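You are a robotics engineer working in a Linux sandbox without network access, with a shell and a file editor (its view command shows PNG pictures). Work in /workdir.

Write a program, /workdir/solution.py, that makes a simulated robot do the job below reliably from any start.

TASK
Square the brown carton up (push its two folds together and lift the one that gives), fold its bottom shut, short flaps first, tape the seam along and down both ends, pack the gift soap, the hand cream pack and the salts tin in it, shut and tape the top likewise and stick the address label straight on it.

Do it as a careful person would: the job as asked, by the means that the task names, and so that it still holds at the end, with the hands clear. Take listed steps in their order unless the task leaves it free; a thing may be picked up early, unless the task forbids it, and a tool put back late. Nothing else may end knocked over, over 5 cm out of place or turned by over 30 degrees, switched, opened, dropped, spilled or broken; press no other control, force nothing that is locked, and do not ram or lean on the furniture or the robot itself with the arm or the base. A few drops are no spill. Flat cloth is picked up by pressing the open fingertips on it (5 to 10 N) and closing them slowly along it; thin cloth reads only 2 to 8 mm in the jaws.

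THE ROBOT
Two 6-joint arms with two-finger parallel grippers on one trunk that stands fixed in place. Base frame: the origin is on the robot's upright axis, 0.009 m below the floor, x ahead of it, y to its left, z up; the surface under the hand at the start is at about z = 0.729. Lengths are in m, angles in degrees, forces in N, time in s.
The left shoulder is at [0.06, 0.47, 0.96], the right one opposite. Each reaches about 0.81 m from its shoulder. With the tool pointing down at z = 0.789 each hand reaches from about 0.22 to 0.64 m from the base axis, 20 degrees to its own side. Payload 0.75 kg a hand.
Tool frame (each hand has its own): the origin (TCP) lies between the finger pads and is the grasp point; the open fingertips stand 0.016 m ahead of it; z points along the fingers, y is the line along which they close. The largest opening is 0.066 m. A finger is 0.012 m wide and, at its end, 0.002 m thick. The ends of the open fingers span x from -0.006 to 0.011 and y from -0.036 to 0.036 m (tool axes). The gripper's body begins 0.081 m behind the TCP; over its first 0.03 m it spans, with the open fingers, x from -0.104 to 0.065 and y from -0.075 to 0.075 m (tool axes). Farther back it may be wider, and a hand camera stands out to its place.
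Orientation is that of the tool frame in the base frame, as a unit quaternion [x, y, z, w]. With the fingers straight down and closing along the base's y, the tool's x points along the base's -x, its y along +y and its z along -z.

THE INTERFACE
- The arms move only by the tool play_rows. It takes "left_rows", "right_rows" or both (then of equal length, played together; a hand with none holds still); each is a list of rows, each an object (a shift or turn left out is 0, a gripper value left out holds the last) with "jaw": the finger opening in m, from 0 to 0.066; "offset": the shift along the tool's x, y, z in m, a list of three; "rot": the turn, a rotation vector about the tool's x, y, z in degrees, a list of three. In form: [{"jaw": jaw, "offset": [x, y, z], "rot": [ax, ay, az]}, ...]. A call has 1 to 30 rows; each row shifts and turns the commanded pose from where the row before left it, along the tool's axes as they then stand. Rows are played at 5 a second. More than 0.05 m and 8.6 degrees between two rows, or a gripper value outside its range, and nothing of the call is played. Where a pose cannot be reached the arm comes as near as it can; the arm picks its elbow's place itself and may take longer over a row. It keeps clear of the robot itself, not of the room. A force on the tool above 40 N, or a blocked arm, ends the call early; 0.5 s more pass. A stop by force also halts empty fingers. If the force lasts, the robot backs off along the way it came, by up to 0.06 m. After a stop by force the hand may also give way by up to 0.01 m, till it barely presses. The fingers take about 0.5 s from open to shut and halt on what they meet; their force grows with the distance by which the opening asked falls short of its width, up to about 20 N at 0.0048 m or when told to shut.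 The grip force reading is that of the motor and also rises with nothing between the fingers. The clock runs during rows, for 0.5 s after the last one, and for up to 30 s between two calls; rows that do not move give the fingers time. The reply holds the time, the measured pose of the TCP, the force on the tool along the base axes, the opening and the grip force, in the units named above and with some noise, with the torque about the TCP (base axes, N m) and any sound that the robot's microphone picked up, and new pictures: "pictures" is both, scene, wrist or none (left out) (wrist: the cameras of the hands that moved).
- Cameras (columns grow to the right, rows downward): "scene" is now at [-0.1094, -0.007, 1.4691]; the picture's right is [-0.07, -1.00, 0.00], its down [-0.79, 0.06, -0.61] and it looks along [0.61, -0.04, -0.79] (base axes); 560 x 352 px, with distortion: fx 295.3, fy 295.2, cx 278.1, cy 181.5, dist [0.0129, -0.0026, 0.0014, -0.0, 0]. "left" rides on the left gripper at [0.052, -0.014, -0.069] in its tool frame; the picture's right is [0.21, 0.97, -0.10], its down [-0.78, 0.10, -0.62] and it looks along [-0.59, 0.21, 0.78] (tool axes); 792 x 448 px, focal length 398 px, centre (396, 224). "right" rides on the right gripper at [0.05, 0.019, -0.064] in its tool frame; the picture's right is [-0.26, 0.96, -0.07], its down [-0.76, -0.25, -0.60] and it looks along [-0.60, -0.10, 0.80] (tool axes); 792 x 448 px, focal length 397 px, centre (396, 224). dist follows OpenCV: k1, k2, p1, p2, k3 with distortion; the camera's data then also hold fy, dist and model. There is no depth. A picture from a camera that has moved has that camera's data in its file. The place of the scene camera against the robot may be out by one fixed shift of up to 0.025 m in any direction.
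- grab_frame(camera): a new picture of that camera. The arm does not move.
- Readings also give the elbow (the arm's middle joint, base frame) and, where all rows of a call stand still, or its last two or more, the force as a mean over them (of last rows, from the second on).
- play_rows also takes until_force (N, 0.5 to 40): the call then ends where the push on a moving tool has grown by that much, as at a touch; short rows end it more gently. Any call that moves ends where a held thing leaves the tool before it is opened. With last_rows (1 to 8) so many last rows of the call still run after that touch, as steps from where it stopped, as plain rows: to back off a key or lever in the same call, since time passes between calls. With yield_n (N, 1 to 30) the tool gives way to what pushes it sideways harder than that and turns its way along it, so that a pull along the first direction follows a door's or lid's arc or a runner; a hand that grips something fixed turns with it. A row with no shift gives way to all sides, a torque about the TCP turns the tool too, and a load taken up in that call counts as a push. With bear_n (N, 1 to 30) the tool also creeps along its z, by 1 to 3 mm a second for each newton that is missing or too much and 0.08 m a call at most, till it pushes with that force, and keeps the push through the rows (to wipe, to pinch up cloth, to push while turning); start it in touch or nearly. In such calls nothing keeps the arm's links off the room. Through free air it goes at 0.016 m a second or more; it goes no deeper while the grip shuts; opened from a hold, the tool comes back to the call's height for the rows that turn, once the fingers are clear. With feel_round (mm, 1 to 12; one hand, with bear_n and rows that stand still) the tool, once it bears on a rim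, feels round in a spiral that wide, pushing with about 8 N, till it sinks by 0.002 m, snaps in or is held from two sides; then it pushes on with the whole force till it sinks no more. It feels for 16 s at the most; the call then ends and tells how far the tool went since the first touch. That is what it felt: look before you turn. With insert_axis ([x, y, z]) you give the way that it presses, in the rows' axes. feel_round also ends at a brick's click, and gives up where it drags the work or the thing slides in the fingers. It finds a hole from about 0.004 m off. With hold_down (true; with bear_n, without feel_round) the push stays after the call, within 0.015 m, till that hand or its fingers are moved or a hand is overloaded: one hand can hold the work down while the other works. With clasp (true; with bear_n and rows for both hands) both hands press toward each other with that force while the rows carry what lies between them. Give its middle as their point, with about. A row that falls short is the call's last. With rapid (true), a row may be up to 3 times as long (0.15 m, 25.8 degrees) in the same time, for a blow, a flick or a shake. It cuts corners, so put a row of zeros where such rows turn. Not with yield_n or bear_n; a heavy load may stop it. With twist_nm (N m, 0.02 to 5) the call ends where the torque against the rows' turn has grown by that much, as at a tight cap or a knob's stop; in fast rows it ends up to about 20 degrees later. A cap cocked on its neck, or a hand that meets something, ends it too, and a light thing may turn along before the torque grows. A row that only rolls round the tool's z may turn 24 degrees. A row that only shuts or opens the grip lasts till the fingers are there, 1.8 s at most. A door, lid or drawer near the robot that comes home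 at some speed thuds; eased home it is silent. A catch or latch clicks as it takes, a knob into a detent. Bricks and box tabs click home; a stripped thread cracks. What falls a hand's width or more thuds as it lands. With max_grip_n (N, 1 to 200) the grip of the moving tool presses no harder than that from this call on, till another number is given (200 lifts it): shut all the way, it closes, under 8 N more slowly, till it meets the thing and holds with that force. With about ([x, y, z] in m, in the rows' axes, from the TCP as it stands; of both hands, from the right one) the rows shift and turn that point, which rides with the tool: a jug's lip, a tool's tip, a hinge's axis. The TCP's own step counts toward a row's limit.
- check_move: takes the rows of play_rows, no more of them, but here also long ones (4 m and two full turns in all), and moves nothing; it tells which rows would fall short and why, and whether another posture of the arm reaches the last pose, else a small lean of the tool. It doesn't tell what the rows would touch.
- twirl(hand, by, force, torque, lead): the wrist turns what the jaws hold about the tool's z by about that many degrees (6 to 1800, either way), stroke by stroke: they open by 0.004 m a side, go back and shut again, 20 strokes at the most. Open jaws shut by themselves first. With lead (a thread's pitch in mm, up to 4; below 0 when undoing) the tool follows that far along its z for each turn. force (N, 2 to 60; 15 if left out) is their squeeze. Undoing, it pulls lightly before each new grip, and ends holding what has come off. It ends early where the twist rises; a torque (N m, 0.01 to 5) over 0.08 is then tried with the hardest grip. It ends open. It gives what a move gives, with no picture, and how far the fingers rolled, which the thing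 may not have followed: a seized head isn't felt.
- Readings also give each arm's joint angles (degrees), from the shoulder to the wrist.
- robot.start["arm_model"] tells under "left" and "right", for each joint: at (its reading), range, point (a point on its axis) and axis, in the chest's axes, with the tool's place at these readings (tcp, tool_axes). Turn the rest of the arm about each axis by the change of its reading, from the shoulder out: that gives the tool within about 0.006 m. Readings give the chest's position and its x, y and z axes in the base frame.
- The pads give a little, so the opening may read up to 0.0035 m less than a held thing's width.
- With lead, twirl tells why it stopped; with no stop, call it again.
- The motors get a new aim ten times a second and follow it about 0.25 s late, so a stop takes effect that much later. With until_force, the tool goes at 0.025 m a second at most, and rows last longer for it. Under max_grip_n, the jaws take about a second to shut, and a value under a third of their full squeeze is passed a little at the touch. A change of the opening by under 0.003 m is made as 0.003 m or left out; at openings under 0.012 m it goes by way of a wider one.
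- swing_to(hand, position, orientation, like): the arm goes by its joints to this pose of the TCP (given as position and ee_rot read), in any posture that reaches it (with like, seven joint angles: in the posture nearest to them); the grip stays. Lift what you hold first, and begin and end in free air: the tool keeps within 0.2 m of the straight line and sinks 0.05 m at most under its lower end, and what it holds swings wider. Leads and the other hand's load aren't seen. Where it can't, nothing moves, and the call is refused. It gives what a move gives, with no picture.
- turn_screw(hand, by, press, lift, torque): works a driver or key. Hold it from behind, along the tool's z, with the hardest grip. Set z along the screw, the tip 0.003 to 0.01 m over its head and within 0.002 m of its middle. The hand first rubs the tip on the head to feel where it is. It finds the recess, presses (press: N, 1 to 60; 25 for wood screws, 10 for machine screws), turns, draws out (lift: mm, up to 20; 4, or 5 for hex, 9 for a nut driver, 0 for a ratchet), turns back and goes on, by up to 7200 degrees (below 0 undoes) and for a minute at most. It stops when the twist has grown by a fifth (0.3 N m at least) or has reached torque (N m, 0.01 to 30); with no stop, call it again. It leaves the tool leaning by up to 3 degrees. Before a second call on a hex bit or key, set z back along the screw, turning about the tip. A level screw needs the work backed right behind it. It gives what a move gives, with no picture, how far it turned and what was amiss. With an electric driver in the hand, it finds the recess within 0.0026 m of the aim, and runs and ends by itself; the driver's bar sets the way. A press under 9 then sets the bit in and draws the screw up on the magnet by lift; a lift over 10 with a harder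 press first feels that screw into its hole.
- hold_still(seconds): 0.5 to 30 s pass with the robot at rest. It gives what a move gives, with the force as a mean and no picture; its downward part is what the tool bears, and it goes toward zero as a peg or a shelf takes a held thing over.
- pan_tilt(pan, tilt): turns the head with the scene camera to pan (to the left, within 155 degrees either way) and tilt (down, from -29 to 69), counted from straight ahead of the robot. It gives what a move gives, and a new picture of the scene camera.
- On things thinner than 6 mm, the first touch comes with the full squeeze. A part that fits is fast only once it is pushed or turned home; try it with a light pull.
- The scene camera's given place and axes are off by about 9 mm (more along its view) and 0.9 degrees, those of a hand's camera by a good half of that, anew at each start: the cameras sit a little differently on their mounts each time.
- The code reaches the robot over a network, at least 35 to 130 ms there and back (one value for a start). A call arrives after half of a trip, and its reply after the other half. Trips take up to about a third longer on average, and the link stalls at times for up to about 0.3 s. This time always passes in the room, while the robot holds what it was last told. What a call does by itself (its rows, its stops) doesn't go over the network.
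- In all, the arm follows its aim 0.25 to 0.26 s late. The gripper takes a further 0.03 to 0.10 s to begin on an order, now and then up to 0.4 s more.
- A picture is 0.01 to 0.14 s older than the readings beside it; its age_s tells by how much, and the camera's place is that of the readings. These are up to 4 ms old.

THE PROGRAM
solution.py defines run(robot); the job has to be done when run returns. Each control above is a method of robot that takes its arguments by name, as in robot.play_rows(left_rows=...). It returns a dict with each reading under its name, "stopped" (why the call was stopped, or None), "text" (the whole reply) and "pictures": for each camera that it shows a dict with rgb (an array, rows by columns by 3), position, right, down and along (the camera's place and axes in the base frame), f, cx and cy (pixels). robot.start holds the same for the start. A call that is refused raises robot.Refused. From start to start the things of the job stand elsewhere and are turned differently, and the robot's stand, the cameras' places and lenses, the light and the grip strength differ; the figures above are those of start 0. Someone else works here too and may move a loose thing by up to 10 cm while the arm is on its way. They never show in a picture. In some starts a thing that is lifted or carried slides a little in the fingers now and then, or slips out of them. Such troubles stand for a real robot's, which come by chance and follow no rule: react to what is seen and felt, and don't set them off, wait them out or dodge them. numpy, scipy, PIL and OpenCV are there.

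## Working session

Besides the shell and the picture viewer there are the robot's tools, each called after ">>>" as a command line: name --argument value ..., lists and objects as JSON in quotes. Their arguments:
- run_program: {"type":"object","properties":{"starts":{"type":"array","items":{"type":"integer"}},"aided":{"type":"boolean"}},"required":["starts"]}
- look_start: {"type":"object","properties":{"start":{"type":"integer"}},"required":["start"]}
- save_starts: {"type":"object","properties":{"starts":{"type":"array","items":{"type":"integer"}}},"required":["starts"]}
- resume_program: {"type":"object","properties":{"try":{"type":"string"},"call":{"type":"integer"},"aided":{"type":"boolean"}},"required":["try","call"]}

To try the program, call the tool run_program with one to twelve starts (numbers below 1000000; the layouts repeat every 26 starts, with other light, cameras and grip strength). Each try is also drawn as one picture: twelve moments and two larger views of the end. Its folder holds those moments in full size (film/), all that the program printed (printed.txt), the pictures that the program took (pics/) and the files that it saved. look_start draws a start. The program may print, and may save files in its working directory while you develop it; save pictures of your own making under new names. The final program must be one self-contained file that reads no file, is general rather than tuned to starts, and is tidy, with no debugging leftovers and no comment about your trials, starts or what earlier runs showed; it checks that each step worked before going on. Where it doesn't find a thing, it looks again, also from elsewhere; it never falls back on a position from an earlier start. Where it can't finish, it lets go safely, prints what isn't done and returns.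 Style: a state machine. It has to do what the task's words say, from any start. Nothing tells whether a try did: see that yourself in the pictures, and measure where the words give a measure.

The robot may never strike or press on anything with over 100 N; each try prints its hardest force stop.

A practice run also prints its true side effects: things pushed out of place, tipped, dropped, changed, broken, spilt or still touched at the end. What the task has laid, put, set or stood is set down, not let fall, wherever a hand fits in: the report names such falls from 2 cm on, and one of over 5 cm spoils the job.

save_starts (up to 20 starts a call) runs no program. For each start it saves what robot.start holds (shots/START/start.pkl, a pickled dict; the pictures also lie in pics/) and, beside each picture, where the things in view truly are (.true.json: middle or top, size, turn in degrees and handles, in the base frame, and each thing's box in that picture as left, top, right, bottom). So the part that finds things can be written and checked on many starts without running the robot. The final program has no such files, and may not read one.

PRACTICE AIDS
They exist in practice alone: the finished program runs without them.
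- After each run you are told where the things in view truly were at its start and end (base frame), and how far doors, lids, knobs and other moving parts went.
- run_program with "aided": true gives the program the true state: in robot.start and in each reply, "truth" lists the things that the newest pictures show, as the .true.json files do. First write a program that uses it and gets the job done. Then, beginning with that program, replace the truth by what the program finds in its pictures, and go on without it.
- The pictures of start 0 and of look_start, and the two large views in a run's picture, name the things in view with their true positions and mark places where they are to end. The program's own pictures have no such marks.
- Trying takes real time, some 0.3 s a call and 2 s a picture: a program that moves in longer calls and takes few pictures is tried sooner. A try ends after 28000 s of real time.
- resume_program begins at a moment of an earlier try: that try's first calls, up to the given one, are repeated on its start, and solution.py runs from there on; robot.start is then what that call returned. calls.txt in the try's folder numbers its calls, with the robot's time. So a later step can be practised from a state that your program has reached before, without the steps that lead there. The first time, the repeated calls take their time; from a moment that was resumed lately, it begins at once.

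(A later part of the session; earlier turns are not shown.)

```bash
cd /workdir && cat src/60_job.py
```

```text
# ---------------------------------------------------------------- the job

BEST_REACHED = vec(0.39, -0.02, 0)
PIVOT_POSTURE = vec(50, 0, 140, 0, -30, 0)
GOODS_GRIP = 8.0
SHORT_FLAP_YAW, TAPING_YAW = -60.0, -22.0
WALL_GRASP = pose((0, -SHORT / 2 - CARD / 2, 0.047), tool_axes(-EZ, EY))
GUN_GRASP = pose((-0.036, -0.018, -0.006), tool_axes(lean(EX, 40), -EY))
LABEL_PINCH, LABEL_PLACE = vec(-0.047, -0.02, 0), vec(0.005, -0.032, 0)
GUN_WEIGHT = 3.5
OUTER, INNER = 1, -1
FOLDING_PATH = ((-0.002, 0.058, 2), (0.014, 0.056, 5), (0.028, 0.05, 5.5), (0.04, 0.038, 5), (0.046, 0.02, 4), (0.054, 0.002, 4))
# For each of the goods: where the hand lets it go in the carton, which way the fingers slant and how much.
BERTHS = {"salts tin": (-0.068, -0.036, -128, 35), "gift soap": (0.05, -0.03, -58, 30), "hand cream pack": (-0.013, -0.026, -61, 26)}


def rest_pose(hand):
    return pose((0.3, 0.55 * SIDE[hand], 1.05), tool_axes(-EZ, EY))


def fingertip(hand, which):
    """The tip of an open hand's finger that is farther from (OUTER) or nearer to (INNER) the other hand."""
    return TIP + which * SIDE[hand] * OPEN / 2 * EY


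def facing(hand, inward, slant):
    return tool_axes(lean(inward, slant), -SIDE[hand] * inward)


def at_flap(hand, hinge, inward, up, along=0.0, slant=28.0):
    """The inner fingertip at a place in the frame of a flap's hinge, with the hand leaning away from the carton."""
    T = hinge @ placed(vec(inward, along, up), facing(hand, EX, slant), fingertip(hand, INNER))
    return within_reach(hand, T, fingertip(hand, INNER))


def on_top(top, x, y, z, way, slant):
    """Both fingertips over a place on the carton's top, the fingers slanting the given way."""
    return top @ placed(vec(x, y, z), tool_axes(lean(level(way), slant), level(way + 90)), TIP + 0.006 * EX)


class Job:
    """The state machine: each state is a method that does one step, checks it and names the next state."""

    def __init__(self, robot):
        self.arms = Arms(robot)
        self.eyes = Eyes(self.arms)
        self.table = 0.725
        self.carton = None
        self.packed = []
        self.visits = collections.Counter()
        self.state = "calibrate"

    # ------------------------------------------------------------ moves that several states use

    def watching(self, hand, target, distance=0.3, height=0.32):
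        """A pose beside and above a point, from which the hand's camera sees it over the fingers."""
        toward = unit((target - vec(0.25, 0.47 * SIDE[hand], 0)) * (1, 1, 0))
        p = vec(*(target - distance * toward)[:2], self.table + height)
        slant = math.degrees(math.atan2(distance + 0.06, p[2] + 0.05 - target[2])) - 45
        return pose(p, tool_axes(lean(toward, slant), np.cross(EZ, toward)))

    def stand_back(self, *hands):
        self.arms.glide({hand: self.watching(hand, self.carton.middle) for hand in hands or SIDE}, pace=6.0)

    def work_place(self, best=BEST_REACHED, elbow_room=0.233):
        """Where the standing carton, and the hands beside it, have room between the tray and the tape board."""
        outline = np.mgrid[-1:1:9j, -1:1:9j, 0:0:1j].reshape(3, -1).T * (LONG / 2, SHORT / 2, 0)
        outline = np.vstack([outline @ turn(EZ, -yaw) for yaw in (SHORT_FLAP_YAW, TAPING_YAW)])
        across = level(TAPING_YAW + 90)

        def merit(p):
            room = min(self.board.gap(p + outline) - 0.005, self.tray.gap(p + outline) - 0.005, self.tray.gap(p + 0.17 * across) - 0.01,
                       np.linalg.norm((p - 0.185 * across - apply(self.gun, ROLL))[:2]) - ROLL_RADIUS - 0.02,
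                       *[good.gap(p + elbow_room * across) - 0.025 for name, good in self.goods.items() if name not in self.packed])
            return min(room, 0.02) - 0.2 * np.linalg.norm(p - best)

        return max((best + vec(x, y, 0) for x in np.linspace(-0.02, 0.02, 5) for y in np.linspace(-0.03, 0.08, 23)), key=merit)

    def calibrate(self):
        for hand in SIDE:
            self.arms.swing(hand, rest_pose(hand))
        self.arms.call("pan_tilt", pan=0, tilt=50)
        scene, views = self.eyes.look("scene"), []
        for hand in SIDE:
            for q in SURVEY_POSTURES:
                self.arms.swing(hand, forward(hand, q), like=q)
                self.arms.wait(0.5)
                views.append(self.eyes.look(hand))
            self.arms.swing(hand, rest_pose(hand))
        self.eyes.calibrate(views, scene, self.table)
        self.survey(views, scene)
        return "make_room"

    # ------------------------------------------------------------ squaring the carton up

    def make_room(self):
        """Slides the flat carton till it lies straight and near, and a finger fits beside each fold."""
        arms = self.arms
        self.stand_back()
        carton = self.see_carton("left", "right")
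        yaw = heading(carton.place[:, 0])
        straight = turn(EZ, np.clip(yaw, 86, 91) - yaw)
        along, half = straight @ carton.place[:3, 0], straight @ (carton.corners()[0] - carton.middle)
        edge = np.outer(np.linspace(-1, 1, 11), (TALL / 2 + FLAP) * np.cross(along, EZ))

        def merit(middle):
            left, right = middle + half, middle - half
            room = min(self.tray.gap(left) - 0.02, self.tray.gap(left + edge), self.board.gap(right) - 0.008, self.board.gap(right + edge) + 0.005,
                       np.linalg.norm((right - 0.015 * along - apply(self.gun, ROLL))[:2]) - ROLL_RADIUS - 0.03,
                       *[good.gap(left + 0.02 * along) - 0.028 for good in self.goods.values()])
            return min(room, 0.009) - 0.08 * np.linalg.norm(middle - carton.middle) - 0.3 * max(0.0, abs(middle[0] - 0.4) - 0.03)

        goal = max((carton.middle + vec(x, y, 0) for x in np.linspace(-0.12, 0.06, 19) for y in np.linspace(-0.06, 0.06, 25)), key=merit)
        DEV.log("shift", goal - carton.middle, yaw, merit(goal), merit(carton.middle))  #D
        if merit(goal) < merit(carton.middle) + 0.004 and 81 < yaw < 96 or self.visits["make_room"] > 2:
            return "square_up"
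        down = within_reach("right", placed(vec(*carton.middle[:2], self.table + 0.011), facing("right", carton.place[:3, 0], 0), TIP))
        slid = within_reach("right", placed(goal, straight, carton.middle) @ down)
        arms.glide({"right": within_reach("right", shifted(down, 0.08 * EZ))})
        arms.move({"right": down}, speed=0.06)
        arms.press({"right": -6 * EZ})
        arms.move({"right": slid}, speed=0.02, turning=8, point=TIP, push={"right": 2 * unit(goal - carton.middle + 1e-6) - 6 * EZ})
        arms.press({"right": -4 * EZ})
        arms.move({"right": within_reach("right", shifted(slid, 0.08 * EZ))}, push={"right": NO_PUSH})
        carton.place = placed(goal, straight, carton.middle) @ carton.place
        return "make_room"

    def square_up(self):
        """Pushes the two folds together, lifts the right one and bends the creases past square so that they stay."""
        arms = self.arms
        self.stand_back()
        carton = self.see_carton("left", "right")
        left_fold = vec(*carton.corners()[0, :2], self.table)
        along = carton.place[:3, 0]
        travel = np.clip(left_fold[1] - LONG / 2 + 0.2, 0.07, 0.14)

        def left(angle, out=0.0, up=0.0025):
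            roll, slant = np.interp(angle, (8, 17), (0, 90)), np.interp(angle, (40, 90), (0, 43))
            axes = turn(np.cross(EZ, along), slant) @ turn(EZ, roll) @ facing("left", -along, np.interp(angle, (17, 40), (16, 2)))
            p = left_fold + (out - travel * min(1.0, 1 - cos(angle))) * along + (up + 0.035 * sin(slant) ** 2) * EZ
            return placed(p, axes, fingertip("left", OUTER) + 0.013 * EX)

        def right(angle, out=0.0, up=0.005):
            slant = np.interp(angle, (60, 95, 100), (14, 0, -8))
            back = LONG + SHORT * cos(angle) + travel * min(1.0, 1 - cos(angle)) + out
            p = left_fold - back * along + (SHORT * sin(angle) + up + OPEN * max(0.0, sin(-slant))) * EZ
            return within_reach("right", placed(p, facing("right", along, slant), fingertip("right", OUTER)), fingertip("right", OUTER), 0.59)

        def bend(angle, force, **options):
            arms.move({"left": left(angle), "right": right(angle)}, push={"left": -force * along, "right": force * along},
                      point=fingertip("left", OUTER), **options)
            DEV.st("a%d" % angle); DEV.lines[-1] += " span %.0f" % (1e3 * np.linalg.norm(apply(arms["left"].pose, fingertip("left", OUTER)) - apply(arms["right"].pose, fingertip("right", OUTER))))  #D

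        arms.glide({"left": left(2, 0.006, 0.08), "right": right(2, 0.006, 0.09)})
        arms.move({"left": left(2, 0.006), "right": right(2, 0.006)}, speed=0.05)
        arms.settle("left", "right", tolerance=0.001)
        arms.move({"left": left(2), "right": right(2)}, speed=0.01)
        bend(2, 8, least=8)
        bend(8, 16, least=10)
        for angle, force in ((17, 15), (26, 13), (36, 10), (46, 7.5), (60, 5), (75, 3), (95, 2), (100, 1.5)):
            bend(angle, force, speed=0.04)
        arms.press({"left": NO_PUSH, "right": along - 6 * EZ})
        arms.move({"left": [left(100, 0.02, 0.06), left(70, 0.16, 0.2)]})
        DEV.st("alone")  #D
        arms.move({"right": [right(angle) for angle in (108, 117, 126, 135)]}, speed=0.04)
        DEV.st("over"); DEV.state("", ["right"])  #D
        arms.wait(12)
        arms.move({"right": [right(120, 0, 0.01), right(105, 0, 0.025), right(95, 0, 0.1)]}, speed=0.05, push={"right": NO_PUSH})
        carton.angle = 92.0
        carton.place = shifted(carton.place, left_fold - travel * along + CARD * EZ - carton.corners()[0])
        DEV.st("free")  #D
        return "stand_up"

    def stand_up(self):
        arms = self.arms
        self.stand_back()
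        carton = self.see_carton("left", "right")
        roof = pose(carton.corners()[1:3].mean(0), carton.place[:3, :3])

        def at(tilt, back):
            return roof @ pose((0, CARD / 2, -0.047 - back), turn(EX, tilt) @ tool_axes(EZ, -EY))

        arms.glide({"right": shifted(at(30, 0.11), 0.08 * EZ)})
        arms.move({"right": [at(30, 0.11), at(22, 0.06), at(10, 0.025), at(2, -0.002)]}, speed=0.06)
        arms.play({"right": [at(0, 0)] * 5}, jaws={"right": 0.0})
        DEV.st("pinch"); DEV.state("", ["right"])  #D
        lying = at(0, 0) @ inverse(WALL_GRASP)
        standing = pose(self.work_place() + (self.table + FLAP + TALL / 2 + 0.001) * EZ, turn(EZ, SHORT_FLAP_YAW))
        way = [shifted(between(lying, standing, t), (0.05 - 0.03 * t + 0.05 * sin(180 * t)) * EZ) for t in np.linspace(0, 1, 9)]
        arms.move({"right": [within_reach("right", K @ WALL_GRASP, reach=0.59) for K in way]}, speed=0.08, turning=30, push={"right": EZ})
        arms.move({"right": standing @ WALL_GRASP}, speed=0.03, push={"right": NO_PUSH})
        self.carton = Carton(standing, 180 - carton.angle)
        DEV.log("spot", fmt(standing[:2, 3], 0, 1e3))  #D
        self.leave_wall()
        DEV.st("stands")  #D
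        return "fold_short_flaps"

    def leave_wall(self):
        self.arms.grip("right", 0.04, rows=2)
        self.arms.move({"right": within_reach("right", shifted(self.arms["right"].aim, 0.13 * EZ))}, speed=0.08, jaws={"right": OPEN})

    def set_carton(self, yaw):
        """Looks at the open carton, and moves it by its right wall if it stands awry."""
        arms = self.arms
        for _ in range(3):
            self.stand_back()
            carton = self.see_carton("left", "right")
            goal = pose(self.work_place() + carton.middle[2] * EZ, turn(EZ, yaw))
            if np.linalg.norm(goal[:3, 3] - carton.middle) < 0.02 and abs(wrap(heading(carton.place[:, 0]) - yaw)) < 6:
                return carton
            grasp = shifted(carton.place @ WALL_GRASP, SHORT / 2 * cos(carton.angle) * carton.place[:3, 0])
            arms.glide({"right": within_reach("right", shifted(grasp, 0.13 * EZ))})
            arms.move({"right": grasp}, speed=0.07)
            arms.grip("right", 0.0, rows=2)
            end = goal @ inverse(carton.place) @ grasp
            arms.move({"right": [shifted(grasp, 0.004 * EZ), shifted(end, 0.004 * EZ), end]}, speed=0.05, turning=20)
            carton.place = goal
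            self.leave_wall()
            DEV.st("set")  #D
        raise Trouble("the carton does not stay where it is put")

    # ------------------------------------------------------------ folding an end shut

    def fold(self, hand, hinge, along):
        """Pushes a flap over while the other hand backs the carton up."""
        other, inward = OTHER[hand], hinge[:3, 0]
        for r, up, force in FOLDING_PATH:
            ahead, down = force * unit((up, r))
            self.arms.move({hand: at_flap(hand, hinge, r, up, along), other: self.arms[other].aim}, speed=0.03,
                           push={hand: ahead * inward - down * EZ, other: self.arms[other].push[2] * EZ - ahead * inward})
        DEV.st("folded"); DEV.state("")  #D

    def fold_short_flaps(self):
        """Folds both short flaps in, and on past level for a while, so that they spring back to about level."""
        arms = self.arms
        carton = self.set_carton(SHORT_FLAP_YAW)
        near, far = carton.hinge(NEAR), carton.hinge(FAR)
        left, right = lambda *place: at_flap("left", near, *place), lambda *place: at_flap("right", far, *place)
        arms.glide({"left": left(-0.025, 0.1), "right": right(-0.025, 0.1)})
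        arms.move({"left": left(-0.015, 0.058), "right": [right(-0.02, 0.05), right(-0.014, -0.012), right(-0.006, -0.012)]}, speed=0.06)
        self.fold("left", near, 0.0)
        arms.move({"right": [right(-0.02, -0.005), right(-0.015, 0.058)]}, speed=0.08)
        self.fold("right", far, 0.0)
        deep = (0.05, -0.02), (0.045, -0.035), (0.04, -0.046), (0.033, -0.055)
        arms.move({"left": [left(*place) for place in deep[:2 if self.packed else 4]],
                   "right": [right(*place) for place in deep[:3 if self.packed else 4]]}, speed=0.04)
        DEV.st("over")  #D
        arms.wait(14)
        out = (0.05, -0.02), (0.04, 0.05), (0.02, 0.14)
        arms.move({"left": [left(*place) for place in out], "right": [right(*place) for place in out]}, speed=0.08, push=dict.fromkeys(SIDE, NO_PUSH))
        DEV.st("shorts")  #D
        return "fold_long_flaps"

    def fold_long_flaps(self):
        """For the first flap the right hand straddles the second: it backs the wall and keeps the near short flap down."""
        arms = self.arms
        carton = self.set_carton(TAPING_YAW)
        left, right = carton.hinge(LEFT), carton.hinge(RIGHT)
        straddle = lambda out, up: within_reach("right", right @ placed(vec(-CARD - out, 0.048, up), facing("right", EX, 3), TIP - 0.02 * EY))
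        arms.glide({"left": at_flap("left", left, -0.025, 0.1, -0.035), "right": straddle(0.015, 0.1)}, jaws={"right": 0.04})
        arms.move({"left": at_flap("left", left, -0.015, 0.058, -0.035), "right": [straddle(0.015, 0.04), straddle(0.01, -0.01), straddle(0, -0.01)]}, speed=0.06)
        DEV.st("ready")  #D
        self.fold("left", left, -0.035)
        arms.move({"right": [straddle(0.012, 0.0), straddle(0.015, 0.1)]}, speed=0.08)
        arms.move({"right": [at_flap("right", right, -0.025, 0.1), at_flap("right", right, -0.015, 0.058)]}, speed=0.08, jaws={"right": OPEN})
        self.fold("right", right, 0.0)
        return "hold_shut"

    def hold_shut(self):
        """The left hand takes both long flaps over, so that the right one is free for the tape gun."""
        arms, top = self.arms, self.carton.top()
        astride = lambda y, z: on_top(top, -0.077, y, z, -52, 37)
        arms.move({"left": [at_flap("left", self.carton.hinge(LEFT), *place, -0.035) for place in ((0.04, 0.04), (0.01, 0.08))]}, speed=0.08, push={"left": NO_PUSH})
        arms.move({"left": astride(0.035, 0.07)}, jaws={"left": 0.055})
        DEV.st("left off")  #D
        arms.move({"left": [astride(*place) for place in ((0.02, 0.04), (0.008, 0.02), (0, 0))]}, speed=0.04)
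        arms.press({"left": -10 * EZ})
        DEV.st("left on"); DEV.state("")  #D
        arms.move({"right": [at_flap("right", self.carton.hinge(RIGHT), *place) for place in ((0.04, 0.04), (-0.03, 0.1))]}, speed=0.08, push={"right": NO_PUSH})
        DEV.st("right off")  #D
        return "take_gun"

    # ------------------------------------------------------------ taping

    def gun_load(self, tool, force=NO_PUSH):
        """The push that carries the gun and presses its roller on with a force."""
        lever = lambda point: apply(tool @ self.gun_in_hand, point) - tool[:3, 3]
        return np.r_[GUN_WEIGHT * EZ + force, np.cross(lever((0.01, 0, 0)), GUN_WEIGHT * EZ) + np.cross(lever(ROLLER), force)]

    def gun_at(self, x, z, tilt, y=0.0):
        """The tool pose that has the gun's roller at a place in the frame of the carton's top, nose down and tilted ahead."""
        nose = lean(EX, tilt)
        gun = placed(vec(x, y, z), np.column_stack([nose, np.cross(-EY, nose), -EY]), ROLLER)
        return self.carton.top() @ gun @ inverse(self.gun_in_hand)

    def take_gun(self):
        arms = self.arms
        self.stand_back("right")
        self.see_carton("left", "right")
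        grasp = self.gun @ GUN_GRASP
        arms.glide({"right": shifted(grasp, 0.15 * EZ)})
        self.see_gun()
        grasp = self.gun @ GUN_GRASP
        arms.move({"right": [shifted(grasp, 0.06 * EZ), grasp]}, speed=0.07)
        DEV.state("", ["right"])  #D
        arms.grip("right", 0.0, rows=3)
        DEV.gun("shut")  #D
        self.gun_in_hand = inverse(GUN_GRASP)
        arms.move({"right": shifted(grasp, 0.03 * EZ)}, speed=0.03, push={"right": self.gun_load(grasp)})
        arms.move({"right": shifted(grasp, 0.15 * EZ)}, speed=0.08)
        DEV.gun("up")  #D
        return "tape"

    def tape(self):
        """Rolls the tape up the far wall, along the seam and down the near wall, and cuts it."""
        arms, top, at = self.arms, self.carton.top(), self.gun_at
        wall = LONG / 2 + CARD + ROLLER_RADIUS

        def roll(x, z, tilt, back, down, speed=0.03):
            T = at(x, z, tilt)
            arms.move({"right": T}, speed=speed, least=4, point=apply(self.gun_in_hand, ROLLER),
                      push={"right": self.gun_load(T, top[:3, :3] @ vec(-back, 0, -down))})
            DEV.gun("%.0f,%.0f,%d f%d,%d" % (x * 1e3, z * 1e3, tilt, back, down))  #D

        arms.glide({"right": at(0.0, 0.06, 15, -0.2)}, push={"right": self.gun_load(at(0, 0, 15))})
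        arms.move({"right": [at(0.07, 0.04, 8, -0.12), at(0.07, 0.035, 8)]}, speed=0.08)
        self.see_held_gun()
        arms.move({"right": [at(wall + 0.02, 0.035, 8), at(wall + 0.015, -0.03, 8)]}, speed=0.08)
        roll(wall + 0.01, -0.05, 8, 0, 0)
        arms.settle("right")
        roll(wall, -0.05, 8, 6, -2, speed=0.007)
        roll(wall, -0.008, 8, 6, -4)
        roll(wall + 0.002, 0.02, 8, 0, 0)
        roll(0.102, 0.019, 8, 0, 0)
        arms.settle("right", tolerance=0.003)
        roll(0.102, ROLLER_RADIUS, 8, 0.5, 7)
        roll(-0.005, ROLLER_RADIUS, 5, 0.5, 7)
        arms.move({"left": shifted(arms["left"].aim, 0.02 * EZ)}, speed=0.04, push={"left": NO_PUSH})
        arms.move({"left": [on_top(top, -0.075, 0.05, 0.02, -65, 45), on_top(top, -0.03, 0.06, 0.02, -90, 50)]})
        arms.move({"left": on_top(top, -0.03, 0.06, 0, -90, 50)}, speed=0.04)
        arms.press({"left": -14 * EZ})
        DEV.st("aside")  #D
        self.see_held_gun()
        roll(-0.075, ROLLER_RADIUS, 57, 0.5, 7, speed=0.05)
        roll(-0.108, ROLLER_RADIUS, 57, 0.5, 7)
        roll(-wall - 0.01, 0.014, 57, 0, 0)
        roll(-wall - 0.006, -0.012, 57, 0, 0)
        arms.settle("right", tolerance=0.003)
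        roll(-wall, -0.012, 57, -7, 0)
        roll(-wall, -0.055, 57, -7, 0)
        roll(-wall, -0.055, 45, -6, 0)
        roll(-wall - 0.02, -0.055, 38, 0, 0)
        arms.move({"right": [at(-wall - 0.02, -0.02, 40), at(-wall - 0.015, 0.04, 40, -0.14)]}, speed=0.06)
        DEV.st("taped")  #D
        return "return_gun"

    def return_gun(self):
        arms = self.arms
        arms.move({"left": shifted(arms["left"].aim, vec(0, 0.05, 0.06))}, speed=0.08, push={"left": NO_PUSH}, jaws={"left": OPEN})
        down = self.gun @ inverse(self.gun_in_hand)
        arms.move({"right": self.gun_at(0.0, 0.06, 15, -0.2)})
        arms.glide({"right": shifted(down, 0.15 * EZ)}, push={"right": self.gun_load(down)})
        arms.move({"right": shifted(down, 0.05 * EZ)}, speed=0.08)
        DEV.gun("hover")  #D
        arms.move({"right": down}, speed=0.03)
        arms.press({"right": NO_PUSH})
        arms.grip("right", 0.05, rows=2)
        arms.move({"right": shifted(down, 0.15 * EZ)}, speed=0.08, jaws={"right": OPEN})
        return "take_label" if self.packed else "turn_over"

    # ------------------------------------------------------------ packing

    def turn_over(self):
        """Clasps the long walls and rolls the carton onto its bottom: the left hand turns it, the right one is the pivot."""
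        arms = self.arms
        self.stand_back()
        carton = self.see_carton("left", "right")
        across = carton.place[:3, 1]
        start = carton.middle - 0.015 * EZ
        end = self.work_place(vec(0.38, 0.005, 0), 0.18) + (self.table + TALL / 2 + CARD + 0.015) * EZ
        high = vec(*end[:2], self.table + 0.185)

        def clasp(middle, gap, dip, roll):
            poses = {}
            for hand, slant, spun in (("left", dip, roll), ("right", 28, 180)):
                out = SIDE[hand] * across
                axes = turn(np.cross(out, EZ), slant) @ turn(across, spun) @ tool_axes(-out, np.cross(EZ, out))
                poses[hand] = placed(middle + (SHORT / 2 + CARD + gap + 0.007 * sin(slant)) * out, axes, TIP)
            return poses

        arms.glide(clasp(start + 0.1 * EZ, 0.04, 20, 0), like={"right": PIVOT_POSTURE})
        arms.move(clasp(start, 0.012, 11, 0), speed=0.08, jaws={"left": OPEN, "right": 0.0})
        arms.settle("left", "right")
        arms.move(clasp(start, -0.001, 11, 0), speed=0.02)
        arms.press({hand: -SIDE[hand] * 11 * across for hand in SIDE}, rows=6)
        DEV.st("clasp"); DEV.state("")  #D
        arms.move(clasp(start + 0.02 * EZ, -0.001, 6, 0), speed=0.04)
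        arms.move(clasp(high, -0.001, 0, 0), speed=0.05)
        DEV.st("lift"); DEV.state("")  #D
        for roll in (-90, -180):
            arms.move(clasp(high, -0.001, 0, roll), turning=30)
            DEV.st("roll")  #D
        arms.move(clasp(end + 0.02 * EZ, -0.001, 9, -180), speed=0.05)
        DEV.st("low"); DEV.state("")  #D
        arms.move(clasp(end - 0.004 * EZ, -0.001, 9, -180), speed=0.03)
        arms.press(dict.fromkeys(SIDE, NO_PUSH), rows=6)
        DEV.st("down"); DEV.state("")  #D
        arms.move(clasp(end + 0.02 * EZ, 0.025, 12, -180), speed=0.05)
        arms.move(clasp(end + 0.16 * EZ, 0.07, 30, -180), jaws={"right": OPEN})
        self.carton = Carton(pose(end - 0.015 * EZ, carton.place[:3, :3]), 180 - carton.angle)
        DEV.st("turned")  #D
        return "pack"

    def pack(self):
        """Puts the next of the goods in. The hand slants so that its body passes between the flaps."""
        arms = self.arms
        name = next(name for name in BERTHS if name not in self.packed)
        x, y, way, slant = BERTHS[name]
        self.stand_back()
        carton = self.see_carton("left", "right")
        good = self.see_good(name)
        grasp = self.grasp_of(name, slant)
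        arms.glide({"left": within_reach("left", shifted(grasp, 0.09 * EZ))})
        arms.move({"left": shifted(grasp, 0.03 * EZ)}, speed=0.08)
        arms.settle("left")
        arms.move({"left": grasp}, speed=0.03)
        arms.grip("left", 0.0, rows=3, max_grip_n=GOODS_GRIP)
        DEV.good(name, "shut")  #D
        arms.move({"left": [shifted(grasp, 0.03 * EZ), within_reach("left", shifted(grasp, 0.09 * EZ))]}, speed=0.08, push={"left": EZ})
        DEV.good(name, "up")  #D
        axes = carton.place[:3, :3] @ tool_axes(lean(level(way), slant), level(way + 90))
        floor = pose((*carton.middle[:2], self.table + 2 * CARD + good.size[2] + 0.002), carton.place[:3, :3])
        at = lambda share, up: pose(apply(floor, (share * x, y, up)), axes)
        arms.glide({"left": shifted(at(0, 0.22), 0.25 * EY)})
        arms.glide({"left": within_reach("left", at(0.6, 0.2))})
        arms.move({"left": [at(0.7, 0.14), at(0.85, 0.09), at(0.95, 0.045)]}, speed=0.06)
        arms.settle("left", tolerance=0.002)
        DEV.good(name, "in"); DEV.st("")  #D
        arms.move({"left": at(1, 0.002)}, speed=0.03, push={"left": NO_PUSH})
        DEV.good(name, "down"); DEV.st(""); DEV.state("", ["left"])  #D
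        arms.grip("left", min(OPEN, arms["left"].opening + 0.012), rows=2)
        arms.move({"left": [at(1, 0.03), at(0.85, 0.09), within_reach("left", at(0.6, 0.19))]}, speed=0.07)
        arms.grip("left", OPEN, max_grip_n=200)
        DEV.good(name, "left"); DEV.st("")  #D
        self.packed.append(name)
        return "pack" if len(self.packed) < len(BERTHS) else "fold_short_flaps"

    def grasp_of(self, name, slant):
        """The grasp near the top of one of the goods that is best to reach and keeps the fingers off the others."""
        good, options = self.goods[name], []
        others = [other for other_name, other in self.goods.items() if other is not good and other_name not in self.packed]
        tin = name == "salts tin"
        for side, skew, less in itertools.product(range(0, 360, 30 if tin else 180), (0, -10, 10), (0, 14)):
            way = heading(good.place[:, 0]) + side
            p = good.middle + (good.size[2] / 2 + 0.002) * EZ + (-0.006 if tin else 0.008) * level(way)
            T = pose(p, tool_axes(lean(level(way + skew), slant - less), level(way + skew + 90)))
            room = min([other.gap(apply(T, [TIP + 0.04 * EY, TIP - 0.04 * EY])) for other in others] + [0.015])
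            for low, high in zip(postures("left", T, 4), postures("left", shifted(T, 0.09 * EZ), 4)):
                options.append((min(joint_margin(low) + 25, abs(low[4]), abs(high[4]), 25) + 2000 * room - 0.02 * abs(low[5]) - abs(skew) - 0.7 * less, T))
        if not options:
            raise Trouble(f"the {name} is out of reach")
        return max(options, key=lambda option: option[0])[1]

    # ------------------------------------------------------------ the label

    def take_label(self):
        """Pinches the corner that overhangs the feeder and peels the label off."""
        arms = self.arms
        label = self.see_label()
        at = lambda back, shift=0: label @ placed(LABEL_PINCH + shift - back * level(55), tool_axes(lean(level(55), 72), EZ), TIP)
        arms.glide({"right": at(0.05, 0.08 * EZ)}, jaws={"right": 0.03})
        arms.move({"right": at(0.04, 0.004 * EZ)}, speed=0.06)
        arms.settle("right")
        arms.move({"right": at(0)}, speed=0.03)
        arms.grip("right", 0.0, rows=3)
        arms.move({"right": [at(0, shift) for shift in ((-0.01, 0, 0.01), (-0.02, 0, 0.04), (-0.02, 0, 0.12))]}, speed=0.04)
        DEV.label("up")  #D
        return "lay_label"

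    def lay_label(self):
        """Lays the label along the right flap, far end first; the left hand holds it while the right one lets go."""
        arms = self.arms
        self.stand_back("left")
        top = self.see_carton("left").top()
        x, y, _ = LABEL_PLACE

        def at(up, pitch, back=0.0):
            return top @ placed(LABEL_PLACE + LABEL_PINCH + up * EZ - back * level(55), turn(EY, pitch) @ tool_axes(level(55), EZ), TIP)

        arms.glide({"right": at(0.11, 12, 0.1)})
        arms.move({"right": [at(0.09, 12), at(0.06, 10)]}, speed=0.06)
        arms.settle("right")
        DEV.label("hover")  #D
        arms.move({"right": at(0.035, 10, -0.003)}, speed=0.02)
        DEV.label("touch")  #D
        arms.move({"right": at(0.012, 20)}, speed=0.02)
        DEV.label("low"); DEV.state("", ["right"])  #D
        arms.glide({"left": on_top(top, x + 0.045, y, 0.08, -100, 35)}, jaws={"left": 0.0})
        arms.move({"left": on_top(top, x + 0.045, y, 0, -100, 35)}, speed=0.04)
        arms.press({"left": -6 * EZ})
        DEV.label("press")  #D
        arms.move({"left": on_top(top, x - 0.005, y, 0, -100, 35)}, speed=0.02)
        DEV.label("wiped"); DEV.state("")  #D
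        arms.play({"right": [at(0.019, 20)] * 3}, jaws={"right": 0.016})
        DEV.label("open")  #D
        arms.move({"right": at(0.014, 20, 0.04)}, speed=0.015)
        DEV.label("out")  #D
        arms.move({"right": at(0.1, 20, 0.1)}, jaws={"right": OPEN})
        arms.move({"left": on_top(top, x - 0.06, y, 0, -100, 35)}, speed=0.02)
        DEV.label("done")  #D
        arms.move({"left": on_top(top, x - 0.06, y + 0.03, 0.08, -100, 35)}, speed=0.06, push={"left": NO_PUSH}, jaws={"left": OPEN})
        self.stand_back()
        DEV.label("end")  #D
        return None
```

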